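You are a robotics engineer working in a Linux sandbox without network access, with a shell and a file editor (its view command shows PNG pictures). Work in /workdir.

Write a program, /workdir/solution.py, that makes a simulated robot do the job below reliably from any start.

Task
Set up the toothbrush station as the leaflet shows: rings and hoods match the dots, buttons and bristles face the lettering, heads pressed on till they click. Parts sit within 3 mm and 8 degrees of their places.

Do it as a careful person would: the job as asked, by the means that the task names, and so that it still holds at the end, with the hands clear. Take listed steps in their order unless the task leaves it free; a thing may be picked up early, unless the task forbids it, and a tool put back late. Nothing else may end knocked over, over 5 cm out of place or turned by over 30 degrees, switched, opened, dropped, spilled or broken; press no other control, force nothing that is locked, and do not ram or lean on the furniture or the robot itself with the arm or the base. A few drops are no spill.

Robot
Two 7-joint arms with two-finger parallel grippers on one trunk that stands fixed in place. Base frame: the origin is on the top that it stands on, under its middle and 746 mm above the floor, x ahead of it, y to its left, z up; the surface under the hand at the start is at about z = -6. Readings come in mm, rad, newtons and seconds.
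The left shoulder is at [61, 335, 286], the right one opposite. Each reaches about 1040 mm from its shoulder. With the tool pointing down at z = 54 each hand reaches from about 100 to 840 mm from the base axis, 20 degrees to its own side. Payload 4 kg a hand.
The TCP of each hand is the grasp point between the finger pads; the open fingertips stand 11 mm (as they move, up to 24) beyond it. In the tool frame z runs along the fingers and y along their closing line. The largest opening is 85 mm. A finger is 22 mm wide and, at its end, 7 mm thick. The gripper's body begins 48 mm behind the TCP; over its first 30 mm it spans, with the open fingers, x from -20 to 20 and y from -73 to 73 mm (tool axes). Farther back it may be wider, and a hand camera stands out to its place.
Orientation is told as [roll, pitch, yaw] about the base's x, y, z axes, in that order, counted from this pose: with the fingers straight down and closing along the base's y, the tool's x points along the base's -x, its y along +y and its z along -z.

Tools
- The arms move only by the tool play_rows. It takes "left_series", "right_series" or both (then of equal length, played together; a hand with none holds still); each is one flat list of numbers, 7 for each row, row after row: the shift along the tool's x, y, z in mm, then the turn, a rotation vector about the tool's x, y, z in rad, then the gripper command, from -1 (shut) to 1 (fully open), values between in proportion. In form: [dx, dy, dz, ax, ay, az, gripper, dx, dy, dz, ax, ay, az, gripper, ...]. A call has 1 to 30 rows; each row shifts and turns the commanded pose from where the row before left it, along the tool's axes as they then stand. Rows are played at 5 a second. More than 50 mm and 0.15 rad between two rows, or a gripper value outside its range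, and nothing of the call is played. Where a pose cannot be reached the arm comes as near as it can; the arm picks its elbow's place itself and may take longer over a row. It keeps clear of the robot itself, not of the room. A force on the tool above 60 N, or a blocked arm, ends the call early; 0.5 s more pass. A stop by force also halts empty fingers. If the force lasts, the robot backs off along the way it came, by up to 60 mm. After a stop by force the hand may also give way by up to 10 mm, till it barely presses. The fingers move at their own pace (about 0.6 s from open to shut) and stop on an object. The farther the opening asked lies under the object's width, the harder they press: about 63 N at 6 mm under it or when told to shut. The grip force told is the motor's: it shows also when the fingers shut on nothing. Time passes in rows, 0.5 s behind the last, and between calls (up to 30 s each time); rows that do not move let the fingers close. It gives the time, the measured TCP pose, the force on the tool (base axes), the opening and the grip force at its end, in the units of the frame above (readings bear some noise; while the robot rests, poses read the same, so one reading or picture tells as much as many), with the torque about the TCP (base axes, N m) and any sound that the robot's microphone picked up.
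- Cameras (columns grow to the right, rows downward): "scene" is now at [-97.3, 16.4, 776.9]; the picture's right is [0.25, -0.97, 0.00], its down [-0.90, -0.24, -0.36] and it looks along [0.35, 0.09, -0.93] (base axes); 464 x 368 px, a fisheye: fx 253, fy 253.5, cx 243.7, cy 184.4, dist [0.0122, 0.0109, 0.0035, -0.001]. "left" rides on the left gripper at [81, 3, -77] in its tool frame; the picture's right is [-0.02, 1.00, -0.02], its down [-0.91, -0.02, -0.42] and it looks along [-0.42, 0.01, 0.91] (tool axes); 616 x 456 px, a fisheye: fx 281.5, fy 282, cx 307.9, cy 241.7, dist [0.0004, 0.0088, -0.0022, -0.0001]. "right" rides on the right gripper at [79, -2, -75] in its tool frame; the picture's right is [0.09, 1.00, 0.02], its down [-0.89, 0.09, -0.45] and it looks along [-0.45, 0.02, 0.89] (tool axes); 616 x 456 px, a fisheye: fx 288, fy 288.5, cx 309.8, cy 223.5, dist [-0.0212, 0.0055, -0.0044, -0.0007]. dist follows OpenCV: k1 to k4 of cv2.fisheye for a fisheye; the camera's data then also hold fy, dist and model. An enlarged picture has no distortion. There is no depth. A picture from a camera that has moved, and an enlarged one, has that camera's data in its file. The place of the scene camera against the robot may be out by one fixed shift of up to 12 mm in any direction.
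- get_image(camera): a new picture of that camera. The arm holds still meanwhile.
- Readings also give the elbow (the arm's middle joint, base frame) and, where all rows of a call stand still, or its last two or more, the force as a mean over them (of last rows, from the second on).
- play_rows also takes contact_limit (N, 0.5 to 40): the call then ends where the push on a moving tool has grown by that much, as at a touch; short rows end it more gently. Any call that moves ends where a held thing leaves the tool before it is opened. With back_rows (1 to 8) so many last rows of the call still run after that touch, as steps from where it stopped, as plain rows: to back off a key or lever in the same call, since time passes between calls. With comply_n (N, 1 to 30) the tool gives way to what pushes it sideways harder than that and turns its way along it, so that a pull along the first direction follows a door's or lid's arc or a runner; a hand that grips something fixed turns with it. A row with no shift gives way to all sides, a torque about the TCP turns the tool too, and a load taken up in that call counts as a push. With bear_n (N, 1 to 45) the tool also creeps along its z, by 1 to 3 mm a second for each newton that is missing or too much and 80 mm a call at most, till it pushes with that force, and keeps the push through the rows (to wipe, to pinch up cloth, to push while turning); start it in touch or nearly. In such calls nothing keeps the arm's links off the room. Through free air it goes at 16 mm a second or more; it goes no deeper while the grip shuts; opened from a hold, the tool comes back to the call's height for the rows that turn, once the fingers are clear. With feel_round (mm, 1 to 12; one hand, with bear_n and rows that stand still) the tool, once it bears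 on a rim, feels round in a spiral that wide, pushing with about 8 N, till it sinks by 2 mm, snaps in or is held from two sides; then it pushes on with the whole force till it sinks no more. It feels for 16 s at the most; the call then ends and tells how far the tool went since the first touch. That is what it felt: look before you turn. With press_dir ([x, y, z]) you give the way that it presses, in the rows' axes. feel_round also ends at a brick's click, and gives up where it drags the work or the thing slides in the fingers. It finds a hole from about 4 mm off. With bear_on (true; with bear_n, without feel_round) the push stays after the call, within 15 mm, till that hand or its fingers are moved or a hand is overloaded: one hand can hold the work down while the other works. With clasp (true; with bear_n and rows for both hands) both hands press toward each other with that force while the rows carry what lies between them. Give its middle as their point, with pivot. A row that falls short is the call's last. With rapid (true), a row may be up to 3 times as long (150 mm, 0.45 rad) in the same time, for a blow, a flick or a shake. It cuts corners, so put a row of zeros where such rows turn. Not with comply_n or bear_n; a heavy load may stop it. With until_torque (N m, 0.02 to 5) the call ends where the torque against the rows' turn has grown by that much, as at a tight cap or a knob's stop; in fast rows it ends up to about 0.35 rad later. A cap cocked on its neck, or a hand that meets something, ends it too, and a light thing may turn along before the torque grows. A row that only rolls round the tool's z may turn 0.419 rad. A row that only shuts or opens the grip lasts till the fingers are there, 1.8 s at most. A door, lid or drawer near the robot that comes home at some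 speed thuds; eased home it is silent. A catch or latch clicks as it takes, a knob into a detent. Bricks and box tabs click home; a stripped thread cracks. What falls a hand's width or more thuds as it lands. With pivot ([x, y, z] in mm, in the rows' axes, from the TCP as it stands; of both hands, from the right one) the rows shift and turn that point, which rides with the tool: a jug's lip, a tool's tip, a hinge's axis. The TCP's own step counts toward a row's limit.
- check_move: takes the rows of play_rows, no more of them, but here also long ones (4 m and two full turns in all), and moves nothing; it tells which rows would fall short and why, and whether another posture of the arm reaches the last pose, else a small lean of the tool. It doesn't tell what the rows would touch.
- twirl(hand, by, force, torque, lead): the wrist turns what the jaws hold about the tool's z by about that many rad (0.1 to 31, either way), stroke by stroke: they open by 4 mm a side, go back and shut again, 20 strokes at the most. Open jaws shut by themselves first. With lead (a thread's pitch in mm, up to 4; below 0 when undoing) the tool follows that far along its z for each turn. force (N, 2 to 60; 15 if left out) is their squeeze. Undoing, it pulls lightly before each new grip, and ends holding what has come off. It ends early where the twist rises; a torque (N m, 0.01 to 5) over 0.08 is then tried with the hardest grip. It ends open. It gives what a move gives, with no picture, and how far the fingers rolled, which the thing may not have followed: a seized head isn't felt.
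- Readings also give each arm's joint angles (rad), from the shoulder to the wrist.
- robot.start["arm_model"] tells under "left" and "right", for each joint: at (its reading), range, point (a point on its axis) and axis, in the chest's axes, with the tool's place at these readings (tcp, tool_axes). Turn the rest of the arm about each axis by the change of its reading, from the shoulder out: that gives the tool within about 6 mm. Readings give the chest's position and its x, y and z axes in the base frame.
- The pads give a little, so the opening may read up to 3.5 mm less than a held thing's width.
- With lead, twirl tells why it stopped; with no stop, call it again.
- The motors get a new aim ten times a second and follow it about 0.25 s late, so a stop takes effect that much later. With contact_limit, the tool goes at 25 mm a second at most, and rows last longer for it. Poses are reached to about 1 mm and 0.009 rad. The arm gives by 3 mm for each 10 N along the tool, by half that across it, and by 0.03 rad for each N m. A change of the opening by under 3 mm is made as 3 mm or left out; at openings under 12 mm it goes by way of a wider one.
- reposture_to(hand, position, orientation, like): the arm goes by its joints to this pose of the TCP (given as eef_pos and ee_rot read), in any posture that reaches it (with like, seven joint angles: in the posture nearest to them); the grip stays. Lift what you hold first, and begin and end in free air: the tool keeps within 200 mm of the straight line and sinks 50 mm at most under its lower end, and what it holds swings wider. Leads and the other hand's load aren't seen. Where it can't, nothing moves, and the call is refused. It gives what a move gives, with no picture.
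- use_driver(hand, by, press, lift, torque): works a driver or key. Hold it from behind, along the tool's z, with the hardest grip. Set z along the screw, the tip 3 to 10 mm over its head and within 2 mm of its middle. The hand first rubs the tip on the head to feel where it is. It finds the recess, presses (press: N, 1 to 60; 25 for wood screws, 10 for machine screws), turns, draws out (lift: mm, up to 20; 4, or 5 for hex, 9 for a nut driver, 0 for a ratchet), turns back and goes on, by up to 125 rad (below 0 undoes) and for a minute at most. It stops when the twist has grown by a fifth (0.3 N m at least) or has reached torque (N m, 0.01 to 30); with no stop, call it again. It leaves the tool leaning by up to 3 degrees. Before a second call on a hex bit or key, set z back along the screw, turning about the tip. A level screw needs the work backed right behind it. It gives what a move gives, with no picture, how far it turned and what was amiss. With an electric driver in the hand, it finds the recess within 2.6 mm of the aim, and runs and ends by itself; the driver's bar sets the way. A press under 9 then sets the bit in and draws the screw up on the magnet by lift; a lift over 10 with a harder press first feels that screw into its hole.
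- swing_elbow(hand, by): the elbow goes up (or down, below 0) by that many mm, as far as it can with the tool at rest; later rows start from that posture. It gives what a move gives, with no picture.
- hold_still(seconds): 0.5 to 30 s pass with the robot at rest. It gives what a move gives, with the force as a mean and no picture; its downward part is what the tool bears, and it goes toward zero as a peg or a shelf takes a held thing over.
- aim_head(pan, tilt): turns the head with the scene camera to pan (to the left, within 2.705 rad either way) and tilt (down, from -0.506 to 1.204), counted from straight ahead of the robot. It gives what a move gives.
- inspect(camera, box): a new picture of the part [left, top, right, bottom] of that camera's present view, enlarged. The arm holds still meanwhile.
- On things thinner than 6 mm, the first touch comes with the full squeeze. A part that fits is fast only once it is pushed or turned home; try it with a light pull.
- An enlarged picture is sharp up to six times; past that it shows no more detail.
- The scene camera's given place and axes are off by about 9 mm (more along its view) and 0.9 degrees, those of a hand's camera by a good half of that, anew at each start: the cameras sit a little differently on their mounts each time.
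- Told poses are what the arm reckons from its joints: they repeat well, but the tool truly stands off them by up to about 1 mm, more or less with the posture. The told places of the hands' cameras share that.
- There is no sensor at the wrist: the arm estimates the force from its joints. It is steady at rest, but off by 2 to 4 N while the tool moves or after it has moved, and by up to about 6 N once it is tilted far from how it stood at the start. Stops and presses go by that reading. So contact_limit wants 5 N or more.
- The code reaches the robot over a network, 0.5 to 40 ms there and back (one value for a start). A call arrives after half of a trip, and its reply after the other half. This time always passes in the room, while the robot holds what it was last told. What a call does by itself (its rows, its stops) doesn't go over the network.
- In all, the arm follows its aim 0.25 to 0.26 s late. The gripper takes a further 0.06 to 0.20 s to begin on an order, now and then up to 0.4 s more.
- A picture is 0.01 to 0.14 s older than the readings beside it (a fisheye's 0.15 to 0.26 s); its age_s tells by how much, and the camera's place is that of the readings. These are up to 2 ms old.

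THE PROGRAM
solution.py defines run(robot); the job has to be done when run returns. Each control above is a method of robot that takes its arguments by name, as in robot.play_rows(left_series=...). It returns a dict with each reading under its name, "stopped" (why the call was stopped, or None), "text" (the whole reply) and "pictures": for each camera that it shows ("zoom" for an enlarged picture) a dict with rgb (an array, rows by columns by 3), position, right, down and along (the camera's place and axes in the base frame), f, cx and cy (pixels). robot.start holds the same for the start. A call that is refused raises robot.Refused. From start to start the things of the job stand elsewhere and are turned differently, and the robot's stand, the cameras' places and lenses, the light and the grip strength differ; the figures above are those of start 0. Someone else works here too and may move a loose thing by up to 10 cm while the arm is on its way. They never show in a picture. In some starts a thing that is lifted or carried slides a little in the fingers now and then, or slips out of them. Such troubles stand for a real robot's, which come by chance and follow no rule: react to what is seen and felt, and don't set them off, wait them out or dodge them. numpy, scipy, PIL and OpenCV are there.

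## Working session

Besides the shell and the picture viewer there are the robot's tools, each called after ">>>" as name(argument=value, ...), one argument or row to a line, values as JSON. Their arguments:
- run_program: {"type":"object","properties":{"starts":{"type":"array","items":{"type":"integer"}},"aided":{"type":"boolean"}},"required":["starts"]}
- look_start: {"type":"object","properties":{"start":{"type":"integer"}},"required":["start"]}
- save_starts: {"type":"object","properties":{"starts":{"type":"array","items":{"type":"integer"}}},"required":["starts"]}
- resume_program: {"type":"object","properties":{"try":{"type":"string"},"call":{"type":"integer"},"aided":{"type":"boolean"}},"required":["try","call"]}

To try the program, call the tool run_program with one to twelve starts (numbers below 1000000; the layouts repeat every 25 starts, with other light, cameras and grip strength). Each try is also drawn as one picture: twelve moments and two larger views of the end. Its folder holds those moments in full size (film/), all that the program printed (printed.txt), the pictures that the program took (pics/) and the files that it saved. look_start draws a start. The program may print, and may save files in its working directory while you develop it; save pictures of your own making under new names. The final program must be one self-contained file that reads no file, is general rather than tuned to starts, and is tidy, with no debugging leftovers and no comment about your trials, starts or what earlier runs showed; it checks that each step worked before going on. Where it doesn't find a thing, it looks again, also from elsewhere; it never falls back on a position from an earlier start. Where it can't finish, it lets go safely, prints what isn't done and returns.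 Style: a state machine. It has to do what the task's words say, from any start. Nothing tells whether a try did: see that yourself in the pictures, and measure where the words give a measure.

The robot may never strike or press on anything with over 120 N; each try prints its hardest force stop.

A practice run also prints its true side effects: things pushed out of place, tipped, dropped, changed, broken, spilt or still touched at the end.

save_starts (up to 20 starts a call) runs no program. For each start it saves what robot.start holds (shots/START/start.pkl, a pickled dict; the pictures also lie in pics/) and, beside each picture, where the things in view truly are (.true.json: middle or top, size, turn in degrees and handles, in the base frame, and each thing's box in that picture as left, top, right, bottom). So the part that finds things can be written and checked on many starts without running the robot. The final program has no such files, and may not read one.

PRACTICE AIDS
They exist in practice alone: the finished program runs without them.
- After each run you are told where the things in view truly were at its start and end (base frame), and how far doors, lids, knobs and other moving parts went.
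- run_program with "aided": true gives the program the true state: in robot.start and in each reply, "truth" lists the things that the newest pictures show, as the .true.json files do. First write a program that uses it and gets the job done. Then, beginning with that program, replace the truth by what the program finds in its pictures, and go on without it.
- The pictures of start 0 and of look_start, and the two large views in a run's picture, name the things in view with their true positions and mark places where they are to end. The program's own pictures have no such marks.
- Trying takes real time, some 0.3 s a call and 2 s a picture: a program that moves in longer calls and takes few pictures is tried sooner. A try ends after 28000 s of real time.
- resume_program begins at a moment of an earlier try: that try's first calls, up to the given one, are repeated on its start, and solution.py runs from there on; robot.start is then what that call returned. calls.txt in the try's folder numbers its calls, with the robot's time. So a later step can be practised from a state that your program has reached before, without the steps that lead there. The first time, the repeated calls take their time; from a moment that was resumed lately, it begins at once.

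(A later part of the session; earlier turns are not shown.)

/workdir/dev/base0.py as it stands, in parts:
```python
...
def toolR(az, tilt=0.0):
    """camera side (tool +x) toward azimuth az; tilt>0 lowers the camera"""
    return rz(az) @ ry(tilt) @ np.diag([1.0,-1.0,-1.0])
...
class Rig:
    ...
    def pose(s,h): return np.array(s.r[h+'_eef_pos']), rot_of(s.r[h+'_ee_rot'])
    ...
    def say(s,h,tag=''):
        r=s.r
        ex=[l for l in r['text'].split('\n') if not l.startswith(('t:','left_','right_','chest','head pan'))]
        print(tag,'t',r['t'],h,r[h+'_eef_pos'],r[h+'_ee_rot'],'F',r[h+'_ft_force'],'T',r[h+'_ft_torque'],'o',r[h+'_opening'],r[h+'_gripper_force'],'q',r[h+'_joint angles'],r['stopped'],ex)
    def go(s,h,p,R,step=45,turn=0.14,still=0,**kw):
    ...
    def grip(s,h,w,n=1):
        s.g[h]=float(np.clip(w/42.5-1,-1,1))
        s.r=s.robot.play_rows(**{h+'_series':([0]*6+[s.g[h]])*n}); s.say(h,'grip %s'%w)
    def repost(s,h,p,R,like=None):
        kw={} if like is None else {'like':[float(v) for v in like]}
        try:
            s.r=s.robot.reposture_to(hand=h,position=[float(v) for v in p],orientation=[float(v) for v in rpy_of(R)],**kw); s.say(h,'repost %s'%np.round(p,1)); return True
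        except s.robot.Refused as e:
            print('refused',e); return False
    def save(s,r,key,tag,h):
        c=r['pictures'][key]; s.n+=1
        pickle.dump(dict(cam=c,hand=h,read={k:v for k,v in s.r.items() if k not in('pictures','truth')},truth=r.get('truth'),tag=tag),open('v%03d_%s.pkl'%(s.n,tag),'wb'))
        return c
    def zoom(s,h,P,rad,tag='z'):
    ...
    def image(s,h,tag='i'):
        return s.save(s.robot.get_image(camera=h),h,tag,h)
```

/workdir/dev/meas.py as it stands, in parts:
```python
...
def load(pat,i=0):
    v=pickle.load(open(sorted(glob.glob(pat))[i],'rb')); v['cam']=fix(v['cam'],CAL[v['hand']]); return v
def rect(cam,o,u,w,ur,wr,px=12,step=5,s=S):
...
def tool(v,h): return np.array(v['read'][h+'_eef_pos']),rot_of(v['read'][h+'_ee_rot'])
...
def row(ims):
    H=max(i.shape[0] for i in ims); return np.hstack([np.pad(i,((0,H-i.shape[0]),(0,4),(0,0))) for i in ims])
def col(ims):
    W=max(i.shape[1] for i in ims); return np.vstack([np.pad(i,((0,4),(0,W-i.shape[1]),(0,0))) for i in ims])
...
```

View /workdir/pics/a.png

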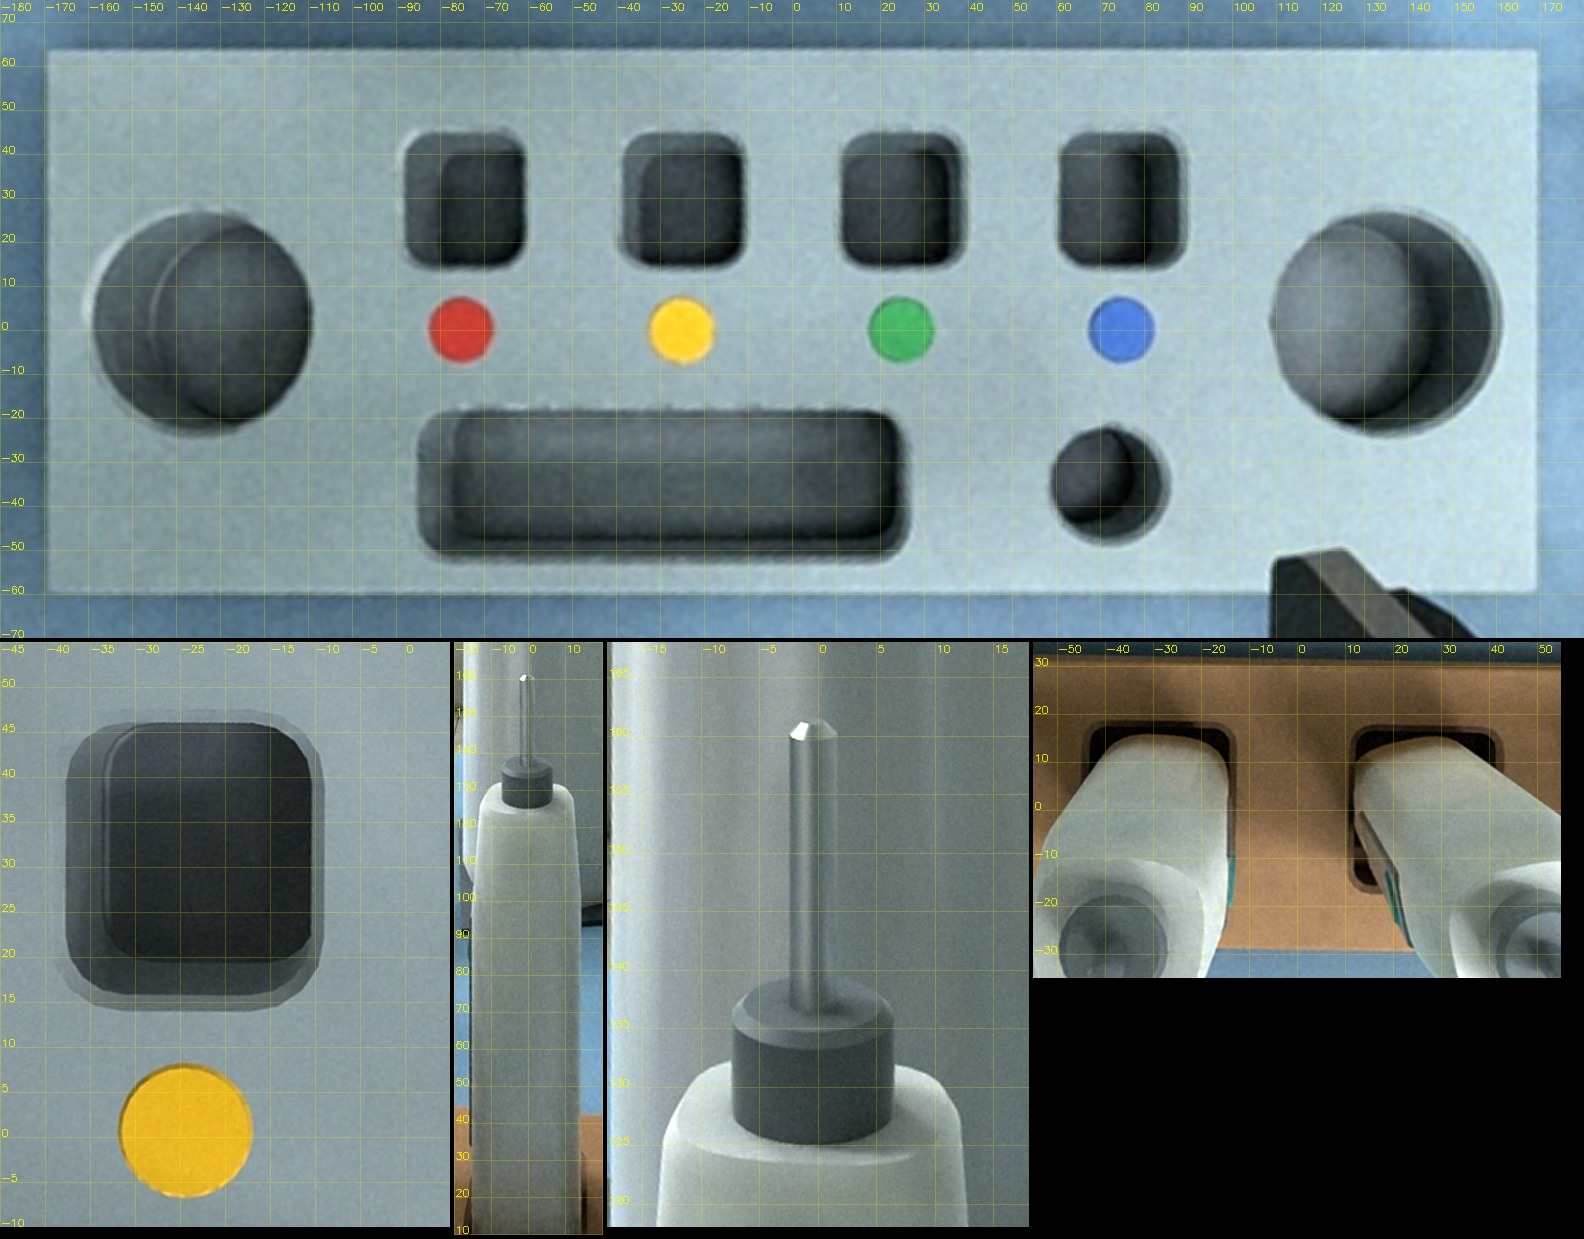

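```bash
cd /workdir && cat > dev/e4.py <<'EOF'
def run(robot):
    g=Rig(robot); t0=time.time()
    pickle.dump({k:v for k,v in robot.start.items() if k!='pictures'},open('start.pkl','wb'))
    def campose(h,c,az,tilt):
        R=toolR(az,tilt); return np.array(c)-R@g.mount[h][0],R
    for h in('left','right'):
        p,R=g.pose(h); g.go(h,[p[0],p[1],370],R)
    for h,s in(('left',1),('right',-1)):
        g.repost(h,[200,s*560,380],toolR(s*1.0),like=[-1.0,-0.15,0,1.85,0,1.45,0])
    g.r=robot.aim_head(pan=0.0,tilt=1.05)
    g.image('scene','scene')
    for b in([165,95,315,205],[90,130,240,280],[240,130,390,280]):
        g.save(robot.inspect(camera='scene',box=b),'zoom','sz','scene')
    for h,s in(('left',1),('right',-1)):
        def tiles():
            c=g.lens[h]
            for dx in(-1,1):
                x=c['cx']+dx*112; y=c['cy']-35
                g.save(robot.inspect(camera=h,box=[x-125,y-125,x+125,y+125]),'zoom','survey_'+h,h)
            g.image(h,'raw_'+h)
        for c,az,tilt in(([170,s*530,480],s*1.57,-0.3),([420,s*450,480],0,-0.42),([380,s*170,480],0,-0.3),([150,s*130,480],-s*1.57,-0.3)):
            g.go(h,*campose(h,c,az,tilt),still=2); tiles()
        C=np.array([280,-50,25.])
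        for az,tilt,d in((-s*2.9,-0.1,330),(-s*1.57,0.25,380),(0,-0.42,310),(s*1.2,-0.1,330)):
            R=toolR(az,tilt); t,M=g.mount[h]
            g.go(h,C-R@M[:,2]*d-R@t,R,still=2); g.zoom(h,C,170,'cal_'+h)
        g.go(h,[350,s*300,380],toolR(0))
        g.repost(h,[200,s*560,380],toolR(s*1.0),like=[-1.0,-0.15,0,1.85,0,1.45,0])
    if abs(robot.start['left_eef_pos'][0]-542.4)<0.2:
        g.go('left',[380,330,380],toolR(1.57)); g.go('right',[380,-330,380],toolR(0))
        g.go('left',*campose('left',[350,330,330],np.pi/2,1.15))
        for az in(-np.pi/2,0):
            g.go('right',[350,-100,300],toolR(az),still=2); g.zoom('left',[350,-100,420],170,'hand')
            for w in((85,45,15,85) if az else(85,)):
                g.grip('right',w,3); g.zoom('left',[350,-100,345],85,'fing')
        g.go('right',[380,-330,380],toolR(0))
        for c,az in(([420,40,260],0),([260,-190,260],-0.6),([330,-420,260],-0.3)):
            g.go('right',*campose('right',c,az,0.6),still=2); g.zoom('right',[-20,0,120] if c[1]>-300 else [60,-330,150],170,'post'); g.image('right','postraw')
        g.r=robot.swing_elbow(hand='right',by=200); g.say('right','swing')
    print(' '*3000); print('wall',time.time()-t0)
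EOF
cat dev/base0.py dev/e4.py > solution.py
```

```text
(no output)
```

>>> run_program(
  starts=[0,1,2,3,4,5,6,7,8,9],
  aided=true,
)

```text
start 0: the program ran to its end; ended at 86 s after 61 calls; force stops 0; side effects: none; picture: runs/007_start0/film.png
truly, at the start (base frame, mm): toothbrush handle middle [209.0, 358.0, 83.0], turned -160.0 degrees; red ring middle [340.0, -335.0, 9.0], turned -38.0 degrees; red hood middle [236.0, -459.0, 9.0], turned 20.0 degrees; toothbrush handle middle [197.0, 301.0, 83.0], turned -134.0 degrees; yellow ring middle [325.0, -243.0, -1.0], turned -124.0 degrees; yellow hood middle [392.0, -116.0, 9.0], turned -3.0 degrees; toothbrush handle middle [185.0, 245.0, 83.0], turned 80.0 degrees; green ring middle [553.0, -370.0, -1.0], turned 92.0 degrees; green hood middle [377.0, -485.0, 19.0], turned 141.0 degrees; toothbrush handle middle [173.0, 189.0, 83.0], turned 46.0 degrees; blue ring middle [174.0, -69.0, -1.0], turned -101.0 degrees; blue hood middle [148.0, -384.0, 9.0], turned 66.0 degrees; rinsing beaker middle [390.0, 494.0, 35.0], turned 147.0 degrees; rinsing beaker middle [364.0, 268.0, 35.0], turned -56.0 degrees; floss tray middle [20.0, -139.0, 12.0], turned 104.0 degrees; sand timer middle [437.0, 9.0, 31.0], turned -126.0 degrees
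truly, at the end (base frame, mm): toothbrush handle middle [209.0, 358.0, 83.0], turned -160.0 degrees; red ring middle [340.0, -335.0, 9.0], turned -38.0 degrees; red hood middle [236.0, -459.0, 9.0], turned 20.0 degrees; toothbrush handle middle [197.0, 301.0, 83.0], turned -134.0 degrees; yellow ring middle [325.0, -243.0, -1.0], turned -124.0 degrees; yellow hood middle [392.0, -116.0, 9.0], turned -3.0 degrees; toothbrush handle middle [185.0, 245.0, 83.0], turned 80.0 degrees; green ring middle [553.0, -370.0, -1.0], turned 92.0 degrees; green hood middle [377.0, -485.0, 19.0], turned 141.0 degrees; toothbrush handle middle [173.0, 189.0, 83.0], turned 46.0 degrees; blue ring middle [174.0, -69.0, -1.0], turned -101.0 degrees; blue hood middle [148.0, -384.0, 9.0], turned 66.0 degrees; rinsing beaker middle [390.0, 494.0, 35.0], turned 147.0 degrees; rinsing beaker middle [364.0, 268.0, 35.0], turned -56.0 degrees; floss tray middle [20.0, -139.0, 12.0], turned 104.0 degrees; sand timer middle [437.0, 9.0, 31.0], turned -126.0 degrees
                                                                                                                                                                                                                                                                                                                                                                                                                                                                                                                                                                                                                                                                                                                                                                                                                                                                                                                                                                                                                                                                                                                                                                                                                                                                                                                                                                                             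                                                                                                                                                                                                                                                                                                                                                                                                                                                                                                                                                                                                                                                                                                                                                                                                                                                                                                                                                                                                                                                                                                                                                                               
wall 87.47518873214722

start 1: the program ran to its end; ended at 85 s after 61 calls; force stops 0; side effects: none; picture: runs/007_start1/film.png
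truly, at the start (base frame, mm): toothbrush handle middle [320.0, 260.0, 85.0], turned 82.0 degrees; red ring middle [362.0, -560.0, 2.0], turned -165.0 degrees; red hood middle [388.0, -364.0, 12.0], turned 164.0 degrees; toothbrush handle middle [312.0, 204.0, 85.0], turned 28.0 degrees; yellow hood middle [151.0, -524.0, 23.0], turned -131.0 degrees; toothbrush handle middle [305.0, 148.0, 85.0], turned -5.0 degrees; green ring middle [56.0, -476.0, 2.0], turned 131.0 degrees; green hood middle [389.0, -228.0, 12.0], turned -145.0 degrees; toothbrush handle middle [297.0, 92.0, 85.0], turned 82.0 degrees; blue ring middle [394.0, -425.0, 2.0], turned -150.0 degrees; blue hood middle [199.0, -358.0, 12.0], turned 49.0 degrees; rinsing beaker middle [437.0, 271.0, 37.0], turned -148.0 degrees; rinsing beaker middle [390.0, 73.0, 37.0], turned -105.0 degrees; floss tray middle [409.0, -485.0, 15.0], turned -158.0 degrees; sand timer middle [411.0, 176.0, 34.0], turned -159.0 degrees; brush head middle [277.0, -417.0, 47.0], turned -78.0 degrees
truly, at the end (base frame, mm): toothbrush handle middle [320.0, 260.0, 85.0], turned 82.0 degrees; red ring middle [362.0, -560.0, 2.0], turned -165.0 degrees; red hood middle [388.0, -364.0, 12.0], turned 164.0 degrees; toothbrush handle middle [312.0, 204.0, 85.0], turned 28.0 degrees; yellow ring middle [25.0, -242.0, 2.0], turned -99.0 degrees; yellow hood middle [151.0, -524.0, 23.0], turned -131.0 degrees; toothbrush handle middle [305.0, 148.0, 85.0], turned -5.0 degrees; green ring middle [56.0, -476.0, 2.0], turned 131.0 degrees; green hood middle [389.0, -228.0, 12.0], turned -145.0 degrees; toothbrush handle middle [297.0, 92.0, 85.0], turned 82.0 degrees; blue ring middle [394.0, -425.0, 2.0], turned -150.0 degrees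; blue hood middle [199.0, -358.0, 12.0], turned 49.0 degrees; rinsing beaker middle [437.0, 271.0, 37.0], turned -148.0 degrees; rinsing beaker middle [390.0, 73.0, 37.0], turned -105.0 degrees; floss tray middle [409.0, -485.0, 15.0], turned -158.0 degrees; sand timer middle [411.0, 176.0, 34.0], turned -159.0 degrees
                                                                                                                                                                                                                                                                                                                                                                                                                                                                                                                                                                                                                                                                                                                                                                                                                                                                                                                                                                                                                                                                                                                                                                                                                                                                                                                                                                                                                                                                                                                                                                                                                                                                                                                                                                                                                                                                                                                                                                                                                                                                                                                                                              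                                                                                                                                                                                                                                                                                                                                                                                                              
wall 87.02287745475769

start 2: the program ran to its end; ended at 83 s after 61 calls; force stops 0; side effects: none; picture: runs/007_start2/film.png
truly, at the start (base frame, mm): toothbrush handle middle [304.0, 289.0, 74.0], turned 81.0 degrees; red ring middle [331.0, -489.0, -6.0], turned -156.0 degrees; red hood middle [204.0, -540.0, 4.0], turned 17.0 degrees; toothbrush handle middle [293.0, 236.0, 74.0], turned 137.0 degrees; yellow ring middle [411.0, -443.0, -6.0], turned 136.0 degrees; yellow hood middle [74.0, -473.0, 4.0], turned -148.0 degrees; toothbrush handle middle [282.0, 183.0, 74.0], turned -90.0 degrees; green ring middle [195.0, -445.0, 4.0], turned 46.0 degrees; green hood middle [188.0, -486.0, 14.0], turned 91.0 degrees; toothbrush handle middle [271.0, 130.0, 74.0], turned -153.0 degrees; blue ring middle [361.0, -181.0, -6.0], turned -76.0 degrees; blue hood middle [356.0, -272.0, 4.0], turned -108.0 degrees; rinsing beaker middle [431.0, 212.0, 28.0], turned 45.0 degrees; rinsing beaker middle [402.0, 94.0, 28.0], turned 86.0 degrees; floss tray middle [334.0, -402.0, 7.0], turned -109.0 degrees; sand timer middle [115.0, 122.0, 25.0], turned 36.0 degrees
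truly, at the end (base frame, mm): toothbrush handle middle [304.0, 289.0, 74.0], turned 81.0 degrees; red ring middle [331.0, -489.0, -6.0], turned -156.0 degrees; red hood middle [204.0, -540.0, 4.0], turned 17.0 degrees; toothbrush handle middle [293.0, 236.0, 74.0], turned 137.0 degrees; yellow ring middle [411.0, -443.0, -6.0], turned 136.0 degrees; yellow hood middle [74.0, -473.0, 4.0], turned -148.0 degrees; toothbrush handle middle [282.0, 183.0, 74.0], turned -90.0 degrees; green ring middle [195.0, -445.0, 4.0], turned 46.0 degrees; green hood middle [188.0, -486.0, 14.0], turned 91.0 degrees; toothbrush handle middle [271.0, 130.0, 74.0], turned -153.0 degrees; blue ring middle [361.0, -181.0, -6.0], turned -76.0 degrees; blue hood middle [356.0, -272.0, 4.0], turned -108.0 degrees; rinsing beaker middle [431.0, 212.0, 28.0], turned 45.0 degrees; rinsing beaker middle [402.0, 94.0, 28.0], turned 86.0 degrees; floss tray middle [334.0, -402.0, 7.0], turned -109.0 degrees; sand timer middle [115.0, 122.0, 25.0], turned 36.0 degrees
                                                                                                                                                                                                                                                                                                                                                                                                                                                                                                                                                                                                                                                                                                                                                                                                                                                                                                                                                                                                                                                                                                                                                                                                                                                                                                                                                                                             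                                                                                                                                                                                                                                                                                                                                                                                                                                                                                                                                                                                                                                                                                                                                                                                                                                                                                                                                                                                                                                                                                                                                                                               
wall 83.35097789764404

start 3: the program ran to its end; ended at 116 s after 89 calls; force stops 0; side effects: none; picture: runs/007_start3/film.png
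truly, at the start (base frame, mm): toothbrush handle middle [270.0, 347.0, 78.0], turned 2.0 degrees; red ring middle [385.0, -374.0, 2.0], turned -33.0 degrees; red hood middle [125.0, -417.0, 11.0], turned -162.0 degrees; toothbrush handle middle [261.0, 296.0, 78.0], turned -14.0 degrees; yellow ring middle [405.0, -512.0, 2.0], turned -131.0 degrees; yellow hood middle [241.0, -332.0, 21.0], turned -86.0 degrees; toothbrush handle middle [252.0, 244.0, 78.0], turned -177.0 degrees; green ring middle [515.0, -394.0, 2.0], turned 11.0 degrees; green hood middle [108.0, -139.0, 11.0], turned 119.0 degrees; toothbrush handle middle [242.0, 193.0, 78.0], turned -19.0 degrees; blue ring middle [323.0, -556.0, 2.0], turned 160.0 degrees; blue hood middle [377.0, -324.0, 11.0], turned -83.0 degrees; rinsing beaker middle [103.0, 224.0, 34.0], turned 131.0 degrees; rinsing beaker middle [351.0, 235.0, 34.0], turned -23.0 degrees; floss tray middle [11.0, -199.0, 14.0], turned -109.0 degrees; sand timer middle [456.0, 294.0, 31.0], turned -102.0 degrees
truly, at the end (base frame, mm): toothbrush handle middle [270.0, 347.0, 78.0], turned 2.0 degrees; red ring middle [385.0, -374.0, 2.0], turned -33.0 degrees; red hood middle [125.0, -417.0, 11.0], turned -162.0 degrees; toothbrush handle middle [261.0, 296.0, 78.0], turned -14.0 degrees; yellow ring middle [405.0, -512.0, 2.0], turned -131.0 degrees; yellow hood middle [241.0, -332.0, 21.0], turned -86.0 degrees; toothbrush handle middle [252.0, 244.0, 78.0], turned -177.0 degrees; green ring middle [515.0, -394.0, 2.0], turned 11.0 degrees; green hood middle [108.0, -139.0, 11.0], turned 119.0 degrees; toothbrush handle middle [242.0, 193.0, 78.0], turned -19.0 degrees; blue ring middle [323.0, -556.0, 2.0], turned 160.0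 degrees; blue hood middle [377.0, -324.0, 11.0], turned -83.0 degrees; rinsing beaker middle [103.0, 224.0, 34.0], turned 131.0 degrees; rinsing beaker middle [351.0, 235.0, 34.0], turned -23.0 degrees; floss tray middle [11.0, -199.0, 14.0], turned -109.0 degrees; sand timer middle [456.0, 294.0, 31.0], turned -102.0 degrees
                                                                                                                                                                                                                                                                                                                                                                                                                                                                                                                                                                                                                                                                                                                                                                                                                                                                                                                                                                                                                                                                                                                                                                                                                                                                                                                                                                                                                                                                                                                                                                                                                                                                                                                                                                                                                                                                                                                                                                                                                                                                                                                                                       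                                                                                                                                                                                                                                                                                                                                                                                                                    
wall 124.64362025260925

start 4: the program ran to its end; ended at 84 s after 61 calls; force stops 0; side effects: none; picture: runs/007_start4/film.png
truly, at the start (base frame, mm): toothbrush handle middle [98.0, 222.0, 77.0], turned 8.0 degrees; red ring middle [336.0, -242.0, 9.0], turned -92.0 degrees; red hood middle [238.0, -189.0, 9.0], turned 84.0 degrees; toothbrush handle middle [106.0, 169.0, 77.0], turned 79.0 degrees; yellow ring middle [551.0, -448.0, -1.0], turned 106.0 degrees; yellow hood middle [291.0, -500.0, 9.0], turned 144.0 degrees; toothbrush handle middle [115.0, 116.0, 77.0], turned 109.0 degrees; green ring middle [605.0, -335.0, -1.0], turned -129.0 degrees; green hood middle [204.0, -11.0, 9.0], turned -19.0 degrees; toothbrush handle middle [123.0, 63.0, 78.0], turned -49.0 degrees; blue ring middle [200.0, -365.0, -1.0], turned 138.0 degrees; blue hood middle [385.0, -507.0, 9.0], turned 37.0 degrees; rinsing beaker middle [205.0, 350.0, 32.0], turned -82.0 degrees; rinsing beaker middle [298.0, 319.0, 32.0], turned 3.0 degrees; floss tray middle [508.0, -284.0, 11.0], turned -12.0 degrees; sand timer middle [418.0, -61.0, 29.0], turned -75.0 degrees
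truly, at the end (base frame, mm): toothbrush handle middle [98.0, 222.0, 77.0], turned 8.0 degrees; red ring middle [336.0, -242.0, 9.0], turned -92.0 degrees; red hood middle [238.0, -189.0, 9.0], turned 84.0 degrees; toothbrush handle middle [106.0, 169.0, 77.0], turned 79.0 degrees; yellow ring middle [551.0, -448.0, -1.0], turned 106.0 degrees; yellow hood middle [291.0, -500.0, 9.0], turned 144.0 degrees; toothbrush handle middle [115.0, 116.0, 77.0], turned 109.0 degrees; green ring middle [605.0, -335.0, -1.0], turned -129.0 degrees; green hood middle [204.0, -11.0, 9.0], turned -19.0 degrees; toothbrush handle middle [123.0, 63.0, 78.0], turned -49.0 degrees; blue ring middle [200.0, -365.0, -1.0], turned 138.0 degrees; blue hood middle [385.0, -507.0, 9.0], turned 37.0 degrees; rinsing beaker middle [205.0, 350.0, 32.0], turned -82.0 degrees; rinsing beaker middle [298.0, 319.0, 32.0], turned 3.0 degrees; floss tray middle [508.0, -284.0, 11.0], turned -12.0 degrees; sand timer middle [418.0, -61.0, 29.0], turned -75.0 degrees
                                                                                                                                                                                                                                                                                                                                                                                                                                                                                                                                                                                                                                                                                                                                                                                                                                                                                                                                                                                                                                                                                                                                                                                                                                                                                                                                                                                                  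                                                                                                                                                                                                                                                                                                                                                                                                                                                                                                                                                                                                                                                                                                                                                                                                                                                                                                                                                                                                                                                                                                                                                                          
wall 84.36977505683899

start 5: the program ran to its end; ended at 85 s after 61 calls; force stops 0; side effects: none; picture: runs/007_start5/film.png
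truly, at the start (base frame, mm): toothbrush handle middle [261.0, 445.0, 76.0], turned 113.0 degrees; red ring middle [430.0, -172.0, -1.0], turned 175.0 degrees; red hood middle [301.0, -441.0, 18.0], turned -30.0 degrees; toothbrush handle middle [268.0, 393.0, 76.0], turned 128.0 degrees; yellow ring middle [303.0, -228.0, 8.0], turned -179.0 degrees; yellow hood middle [212.0, -359.0, 8.0], turned -1.0 degrees; toothbrush handle middle [275.0, 340.0, 76.0], turned 82.0 degrees; green ring middle [191.0, -268.0, -1.0], turned -49.0 degrees; green hood middle [205.0, -457.0, 8.0], turned 105.0 degrees; toothbrush handle middle [282.0, 288.0, 76.0], turned -170.0 degrees; blue ring middle [377.0, -227.0, 8.0], turned -78.0 degrees; blue hood middle [223.0, -235.0, 4.0], turned 133.0 degrees; rinsing beaker middle [433.0, 489.0, 31.0], turned 42.0 degrees; rinsing beaker middle [338.0, 422.0, 31.0], turned -20.0 degrees; floss tray middle [505.0, -220.0, 11.0], turned -101.0 degrees; sand timer middle [179.0, -16.0, 29.0], turned 127.0 degrees
truly, at the end (base frame, mm): toothbrush handle middle [261.0, 445.0, 76.0], turned 113.0 degrees; red ring middle [430.0, -172.0, -1.0], turned 175.0 degrees; red hood middle [301.0, -441.0, 18.0], turned -30.0 degrees; toothbrush handle middle [268.0, 393.0, 76.0], turned 128.0 degrees; yellow ring middle [303.0, -228.0, 8.0], turned -179.0 degrees; yellow hood middle [212.0, -359.0, 8.0], turned -1.0 degrees; toothbrush handle middle [275.0, 340.0, 76.0], turned 82.0 degrees; green ring middle [191.0, -268.0, -1.0], turned -49.0 degrees; green hood middle [205.0, -457.0, 8.0], turned 105.0 degrees; toothbrush handle middle [282.0, 288.0, 76.0], turned -170.0 degrees; blue ring middle [377.0, -227.0, 8.0], turned -78.0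 degrees; blue hood middle [223.0, -235.0, 4.0], turned 133.0 degrees; rinsing beaker middle [433.0, 489.0, 31.0], turned 42.0 degrees; rinsing beaker middle [338.0, 422.0, 31.0], turned -20.0 degrees; floss tray middle [505.0, -220.0, 11.0], turned -101.0 degrees; sand timer middle [179.0, -16.0, 29.0], turned 127.0 degrees
                                                                                                                                                                                                                                                                                                                                                                                                                                                                                                                                                                                                                                                                                                                                                                                                                                                                                                                                                                                                                                                                                                                                                                                                                                                                                                                                                                                                                                                                                                                                                                                                                                                                                                                                                                                                                                                                                                                                                                                                                                                                                                                                                         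                                                                                                                                                                                                                                                                                                                                                                                                                   
wall 86.84493041038513

start 6: the program ran to its end; ended at 83 s after 61 calls; force stops 0; side effects: none; picture: runs/007_start6/film.png
truly, at the start (base frame, mm): toothbrush handle middle [221.0, 325.0, 82.0], turned -79.0 degrees; red hood middle [126.0, -112.0, 14.0], turned 24.0 degrees; toothbrush handle middle [202.0, 275.0, 82.0], turned -103.0 degrees; yellow ring middle [370.0, -305.0, 4.0], turned 172.0 degrees; yellow hood middle [124.0, -232.0, 14.0], turned 63.0 degrees; toothbrush handle middle [182.0, 226.0, 82.0], turned -119.0 degrees; green ring middle [104.0, -60.0, 4.0], turned 80.0 degrees; green hood middle [236.0, -517.0, 14.0], turned -2.0 degrees; toothbrush handle middle [163.0, 176.0, 82.0], turned 12.0 degrees; blue ring middle [151.0, -278.0, 14.0], turned 43.0 degrees; blue hood middle [326.0, -388.0, 14.0], turned 70.0 degrees; rinsing beaker middle [386.0, 133.0, 37.0], turned -67.0 degrees; rinsing beaker middle [482.0, 334.0, 37.0], turned -174.0 degrees; floss tray middle [386.0, -81.0, 16.0], turned 95.0 degrees; sand timer middle [393.0, 218.0, 34.0], turned -68.0 degrees; brush head middle [265.0, -328.0, 47.0], turned -80.0 degrees
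truly, at the end (base frame, mm): toothbrush handle middle [221.0, 325.0, 82.0], turned -79.0 degrees; red ring middle [33.0, -238.0, 4.0], turned -111.0 degrees; red hood middle [126.0, -112.0, 14.0], turned 24.0 degrees; toothbrush handle middle [202.0, 275.0, 82.0], turned -103.0 degrees; yellow ring middle [370.0, -305.0, 4.0], turned 172.0 degrees; yellow hood middle [124.0, -232.0, 14.0], turned 63.0 degrees; toothbrush handle middle [182.0, 226.0, 82.0], turned -119.0 degrees; green ring middle [104.0, -60.0, 4.0], turned 80.0 degrees; green hood middle [236.0, -517.0, 14.0], turned -2.0 degrees; toothbrush handle middle [163.0, 176.0, 82.0], turned 12.0 degrees; blue ring middle [151.0, -278.0, 14.0], turned 43.0 degrees; blue hood middle [326.0, -388.0, 14.0], turned 70.0 degrees; rinsing beaker middle [386.0, 133.0, 37.0], turned -67.0 degrees; rinsing beaker middle [482.0, 334.0, 37.0], turned -174.0 degrees; floss tray middle [386.0, -81.0, 16.0], turned 95.0 degrees; sand timer middle [393.0, 218.0, 34.0], turned -68.0 degrees
                                                                                                                                                                                                                                                                                                                                                                                                                                                                                                                                                                                                                                                                                                                                                                                                                                                                                                                                                                                                                                                                                                                                                                                                                                                                                                                                                                                              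                                                                                                                                                                                                                                                                                                                                                                                                                                                                                                                                                                                                                                                                                                                                                                                                                                                                                                                                                                                                                                                                                                                                                                               
wall 85.3900797367096

start 7: the program ran to its end; ended at 84 s after 61 calls; force stops 0; side effects: none; picture: runs/007_start7/film.png
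truly, at the start (base frame, mm): toothbrush handle middle [207.0, 356.0, 77.0], turned -80.0 degrees; red ring middle [168.0, -504.0, -3.0], turned 94.0 degrees; red hood middle [486.0, -283.0, 7.0], turned -158.0 degrees; toothbrush handle middle [198.0, 302.0, 77.0], turned 130.0 degrees; yellow ring middle [364.0, -180.0, -3.0], turned 23.0 degrees; yellow hood middle [414.0, -297.0, 7.0], turned -5.0 degrees; toothbrush handle middle [190.0, 248.0, 77.0], turned 108.0 degrees; green ring middle [319.0, -581.0, -3.0], turned -66.0 degrees; green hood middle [473.0, -433.0, 7.0], turned -84.0 degrees; toothbrush handle middle [181.0, 194.0, 77.0], turned -114.0 degrees; blue ring middle [253.0, -510.0, -3.0], turned 107.0 degrees; blue hood middle [170.0, -377.0, 7.0], turned -11.0 degrees; rinsing beaker middle [342.0, 362.0, 31.0], turned -20.0 degrees; rinsing beaker middle [385.0, 283.0, 31.0], turned -42.0 degrees; floss tray middle [55.0, -156.0, 9.0], turned 32.0 degrees; sand timer middle [40.0, 124.0, 28.0], turned 94.0 degrees
truly, at the end (base frame, mm): toothbrush handle middle [207.0, 356.0, 77.0], turned -80.0 degrees; red ring middle [168.0, -504.0, -3.0], turned 94.0 degrees; red hood middle [486.0, -283.0, 7.0], turned -158.0 degrees; toothbrush handle middle [198.0, 302.0, 77.0], turned 130.0 degrees; yellow ring middle [364.0, -180.0, -3.0], turned 23.0 degrees; yellow hood middle [414.0, -297.0, 7.0], turned -5.0 degrees; toothbrush handle middle [190.0, 248.0, 77.0], turned 108.0 degrees; green ring middle [319.0, -581.0, -3.0], turned -66.0 degrees; green hood middle [473.0, -433.0, 7.0], turned -84.0 degrees; toothbrush handle middle [181.0, 194.0, 77.0], turned -114.0 degrees; blue ring middle [253.0, -510.0, -3.0], turned 107.0 degrees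; blue hood middle [170.0, -377.0, 7.0], turned -11.0 degrees; rinsing beaker middle [342.0, 362.0, 31.0], turned -20.0 degrees; rinsing beaker middle [385.0, 283.0, 31.0], turned -42.0 degrees; floss tray middle [55.0, -156.0, 9.0], turned 32.0 degrees; sand timer middle [40.0, 124.0, 28.0], turned 94.0 degrees
                                                                                                                                                                                                                                                                                                                                                                                                                                                                                                                                                                                                                                                                                                                                                                                                                                                                                                                                                                                                                                                                                                                                                                                                                                                                                                                                                                                                                                                                                                                                                                                                                                                                                                                                                                                                                                                                                                                                                                                                                                                                                                                                                                      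                                                                                                                                                                                                                                                                                                                                                                                                      
wall 85.82458734512329

start 8: the program ran to its end; ended at 83 s after 61 calls; force stops 0; side effects: none; picture: runs/007_start8/film.png
truly, at the start (base frame, mm): toothbrush handle middle [314.0, 412.0, 76.0], turned 43.0 degrees; red ring middle [430.0, -170.0, -1.0], turned -17.0 degrees; red hood middle [153.0, -220.0, 9.0], turned -13.0 degrees; toothbrush handle middle [299.0, 362.0, 76.0], turned 169.0 degrees; yellow ring middle [210.0, -135.0, -1.0], turned -17.0 degrees; yellow hood middle [209.0, -476.0, 9.0], turned 161.0 degrees; toothbrush handle middle [285.0, 312.0, 76.0], turned 83.0 degrees; green ring middle [128.0, -389.0, -1.0], turned 160.0 degrees; green hood middle [389.0, -491.0, 9.0], turned -62.0 degrees; toothbrush handle middle [270.0, 261.0, 77.0], turned -3.0 degrees; blue ring middle [214.0, -337.0, -1.0], turned 73.0 degrees; blue hood middle [228.0, -390.0, 9.0], turned -16.0 degrees; rinsing beaker middle [144.0, 50.0, 32.0], turned 126.0 degrees; rinsing beaker middle [419.0, 311.0, 32.0], turned -179.0 degrees; floss tray middle [575.0, -340.0, 11.0], turned 164.0 degrees; sand timer middle [67.0, 225.0, 29.0], turned -105.0 degrees
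truly, at the end (base frame, mm): toothbrush handle middle [314.0, 412.0, 76.0], turned 43.0 degrees; red ring middle [430.0, -170.0, -1.0], turned -17.0 degrees; red hood middle [153.0, -220.0, 9.0], turned -13.0 degrees; toothbrush handle middle [299.0, 362.0, 76.0], turned 169.0 degrees; yellow ring middle [210.0, -135.0, -1.0], turned -17.0 degrees; yellow hood middle [209.0, -476.0, 9.0], turned 161.0 degrees; toothbrush handle middle [285.0, 312.0, 76.0], turned 83.0 degrees; green ring middle [128.0, -389.0, -1.0], turned 160.0 degrees; green hood middle [389.0, -491.0, 9.0], turned -62.0 degrees; toothbrush handle middle [270.0, 261.0, 77.0], turned -3.0 degrees; blue ring middle [214.0, -337.0, -1.0], turned 73.0 degrees; blue hood middle [228.0, -390.0, 9.0], turned -16.0 degrees; rinsing beaker middle [144.0, 50.0, 32.0], turned 126.0 degrees; rinsing beaker middle [419.0, 311.0, 32.0], turned -179.0 degrees; floss tray middle [575.0, -340.0, 11.0], turned 164.0 degrees; sand timer middle [67.0, 225.0, 29.0], turned -105.0 degrees
                                                                                                                                                                                                                                                                                                                                                                                                                                                                                                                                                                                                                                                                                                                                                                                                                                                                                                                                                                                                                                                                                                                                                                                                                                                                                                                                                                                            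                                                                                                                                                                                                                                                                                                                                                                                                                                                                                                                                                                                                                                                                                                                                                                                                                                                                                                                                                                                                                                                                                                                                                                                
wall 83.78143000602722

start 9: the program ran to its end; ended at 85 s after 61 calls; force stops 0; side effects: none; picture: runs/007_start9/film.png
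truly, at the start (base frame, mm): toothbrush handle middle [217.0, 455.0, 78.0], turned -91.0 degrees; red ring middle [219.0, -255.0, -5.0], turned 44.0 degrees; red hood middle [261.0, -434.0, 15.0], turned -108.0 degrees; toothbrush handle middle [231.0, 400.0, 78.0], turned 76.0 degrees; yellow ring middle [207.0, -67.0, -5.0], turned -39.0 degrees; yellow hood middle [403.0, -425.0, 15.0], turned 171.0 degrees; toothbrush handle middle [244.0, 345.0, 78.0], turned -85.0 degrees; green ring middle [100.0, -223.0, -5.0], turned -64.0 degrees; green hood middle [155.0, -103.0, 6.0], turned -166.0 degrees; toothbrush handle middle [257.0, 290.0, 78.0], turned 6.0 degrees; blue ring middle [401.0, 49.0, -5.0], turned 167.0 degrees; blue hood middle [464.0, -401.0, 6.0], turned 40.0 degrees; rinsing beaker middle [384.0, 377.0, 30.0], turned -9.0 degrees; rinsing beaker middle [381.0, 302.0, 30.0], turned 152.0 degrees; floss tray middle [583.0, -283.0, 8.0], turned 145.0 degrees; sand timer middle [167.0, -4.0, 27.0], turned 154.0 degrees
truly, at the end (base frame, mm): toothbrush handle middle [217.0, 455.0, 78.0], turned -91.0 degrees; red ring middle [219.0, -255.0, -5.0], turned 44.0 degrees; red hood middle [261.0, -434.0, 15.0], turned -108.0 degrees; toothbrush handle middle [231.0, 400.0, 78.0], turned 76.0 degrees; yellow ring middle [207.0, -67.0, -5.0], turned -39.0 degrees; yellow hood middle [403.0, -425.0, 15.0], turned 171.0 degrees; toothbrush handle middle [244.0, 345.0, 78.0], turned -85.0 degrees; green ring middle [100.0, -223.0, -5.0], turned -64.0 degrees; green hood middle [155.0, -103.0, 6.0], turned -166.0 degrees; toothbrush handle middle [257.0, 290.0, 78.0], turned 6.0 degrees; blue ring middle [401.0, 49.0, -5.0], turned 167.0 degrees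; blue hood middle [464.0, -401.0, 6.0], turned 40.0 degrees; rinsing beaker middle [384.0, 377.0, 30.0], turned -9.0 degrees; rinsing beaker middle [381.0, 302.0, 30.0], turned 152.0 degrees; floss tray middle [583.0, -283.0, 8.0], turned 145.0 degrees; sand timer middle [167.0, -4.0, 27.0], turned 154.0 degrees
                                                                                                                                                                                                                                                                                                                                                                                                                                                                                                                                                                                                                                                                                                                                                                                                                                                                                                                                                                                                                                                                                                                                                                                                                                                                                                                                                                                                                                                                                                                                                                                                                                                                                                                                                                                                                                                                                                                                                                                                                                                                                                                                                                     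                                                                                                                                                                                                                                                                                                                                                                                                       
wall 84.06684470176697
```

```bash
cd /workdir; ls runs; grep -hE 'refus|stopped|short|swing' runs/0{06,07,08,09,1*}*/printed.txt | cut -c1-300; du -sh runs; df -h . | tail -1
```

```text
002_start3
003_start3
004_start3
005_start3
007_start0
007_start1
007_start2
007_start3
007_start4
007_start5
007_start6
007_start7
007_start8
007_start9
repost [200 560 380] t 8.5 left [291.4, 503.0, 385.4] [-0.04, 0.038, -2.738] F [0.2, -2.2, -0.7] T [0.35, 0.07, -0.06] o 85.0 0.0 q [-0.49, -0.098, 0.106, 1.702, 0.042, 1.492, 0.192] stopped (left hand): the arm was blocked; the commanded pose is now the measured one ['stops so far: 1', 'stopped (le
repost [200 560 380] t 51.7 left [262.9, 496.8, 383.4] [-0.023, 0.091, -2.398] F [1.0, -1.9, 1.4] T [0.35, 0.35, -0.07] o 85.0 0.1 q [-0.618, -0.188, 0.03, 1.784, 0.038, 1.461, -0.099] stopped (left hand): the arm was blocked (hand on something outside); the commanded pose is now the measured one ['
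swing t 116.5 right [223.0, -385.3, 240.7] [0.003, -0.605, 2.834] F [-0.9, 0.4, -0.5] T [-0.05, -0.05, 0.03] o 84.8 0.1 q [-0.508, 0.264, -0.234, 1.997, 0.038, 1.494, -0.058] None ['right hand out of reach, approached as far as the arm can: row 1']
721M	runs
/dev/vda        252G  2.2G   80G   3% /grep: runs/006*/printed.txt: No such file or directory
grep: runs/008*/printed.txt: No such file or directory
grep: runs/009*/printed.txt: No such file or directory
grep: runs/01**/printed.txt: No such file or directory
```

```bash
cd /workdir; grep -lE 'blocked' runs/007*/printed.txt; ls runs/007_start3/ | tr '\n' ' '; cat > dev/pk.py <<'EOF'
import sys,pickle,glob,numpy as np,cv2
def montage(ims,cols,scale,out):
    ims=[cv2.resize(i,None,fx=scale,fy=scale,interpolation=cv2.INTER_AREA if scale<1 else cv2.INTER_CUBIC) for i in ims]
    H=max(i.shape[0] for i in ims);W=max(i.shape[1] for i in ims); rows=(len(ims)+cols-1)//cols
    m=np.zeros((rows*H,cols*W,3),np.uint8)
    for k,i in enumerate(ims): m[k//cols*H:k//cols*H+i.shape[0],k%cols*W:k%cols*W+i.shape[1]]=i
    cv2.imwrite(out,m[...,::-1])
if __name__=='__main__':
    montage([pickle.load(open(f,'rb'))['cam']['rgb'] for f in sys.argv[3:]],int(sys.argv[1]),float(sys.argv[2]),'pics/a.png')
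EOF
python3 dev/pk.py 4 0.85 runs/007_start?/v001*
```

```text
runs/007_start1/printed.txt
calls.txt film film.png pics printed.txt solution.py start.pkl v001_scene.pkl v002_sz.pkl v003_sz.pkl v004_sz.pkl v005_survey_left.pkl v006_survey_left.pkl v007_raw_left.pkl v008_survey_left.pkl v009_survey_left.pkl v010_raw_left.pkl v011_survey_left.pkl v012_survey_left.pkl v013_raw_left.pkl v014_survey_left.pkl v015_survey_left.pkl v016_raw_left.pkl v017_cal_left.pkl v018_cal_left.pkl v019_cal_left.pkl v020_cal_left.pkl v021_survey_right.pkl v022_survey_right.pkl v023_raw_right.pkl v024_survey_right.pkl v025_survey_right.pkl v026_raw_right.pkl v027_survey_right.pkl v028_survey_right.pkl v029_raw_right.pkl v030_survey_right.pkl v031_survey_right.pkl v032_raw_right.pkl v033_cal_right.pkl v034_cal_right.pkl v035_cal_right.pkl v036_cal_right.pkl v037_hand.pkl v038_fing.pkl v039_fing.pkl v040_fing.pkl v041_fing.pkl v042_hand.pkl v043_fing.pkl v044_post.pkl v045_postraw.pkl v046_post.pkl v047_postraw.pkl v048_post.pkl v049_postraw.pkl 
```

View /workdir/pics/a.png

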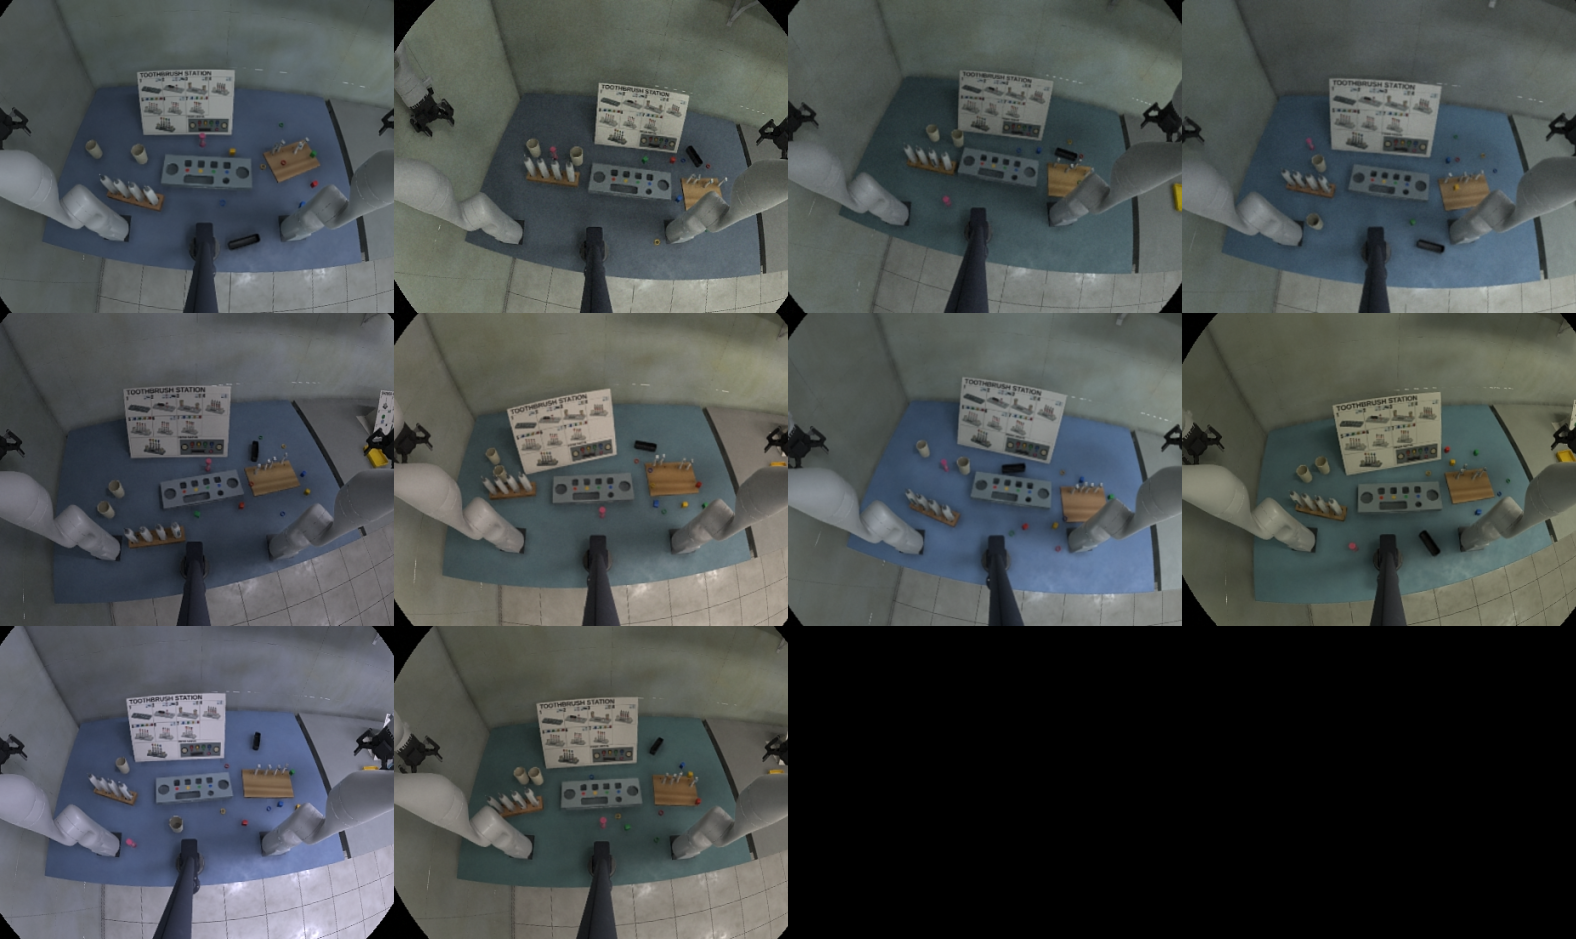

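```bash
cd /workdir && cat > dev/meas3.py <<'EOF'
import sys; sys.path.insert(0,'dev')
from meas import *
R7='runs/007_start3/'
def plane(f,ur,wr,px,step):
    v=load(R7+f+'*'); p,R=tool(v,'right'); u=R[:,1] if abs(R[0,1])>0.7 else R[:,0]
    v['cam']['rgb']=(255*(v['cam']['rgb']/255.)**0.6).astype(np.uint8)
    return rect(v['cam'],p,u,-R[:,2],ur,wr,px,step,s=1)
a=row([plane(f,(-80,80),(-30,110),2.5,10) for f in('v038','v039','v040')]+[plane('v043',(-50,110),(-30,110),2.5,10)])
ims=[plane(f,(-110,120),(-30,260),1.5,20) for f in('v037','v042')]
for f,o,u in(('v045',[0,0,0],[0,1,0]),('v047',[0,0,0],[1,0,0]),('v049',[60,-330,0],[0.3,0.954,0])):
    v=load(R7+f+'*'); ims.append(rect(v['cam'],o,np.array(u,float),np.array([0,0,1.]),(-170,90) if f=='v047' else(-120,120),(-30,400),1.1,20,s=1))
cv2.imwrite('pics/a.png',col([a,row(ims)]))
EOF
python3 dev/meas3.py; cp pics/a.png pics/b.png; python3 dev/pk.py 4 0.9 runs/007_start[0-24-8]/v002*
```

```text
(no output)
```

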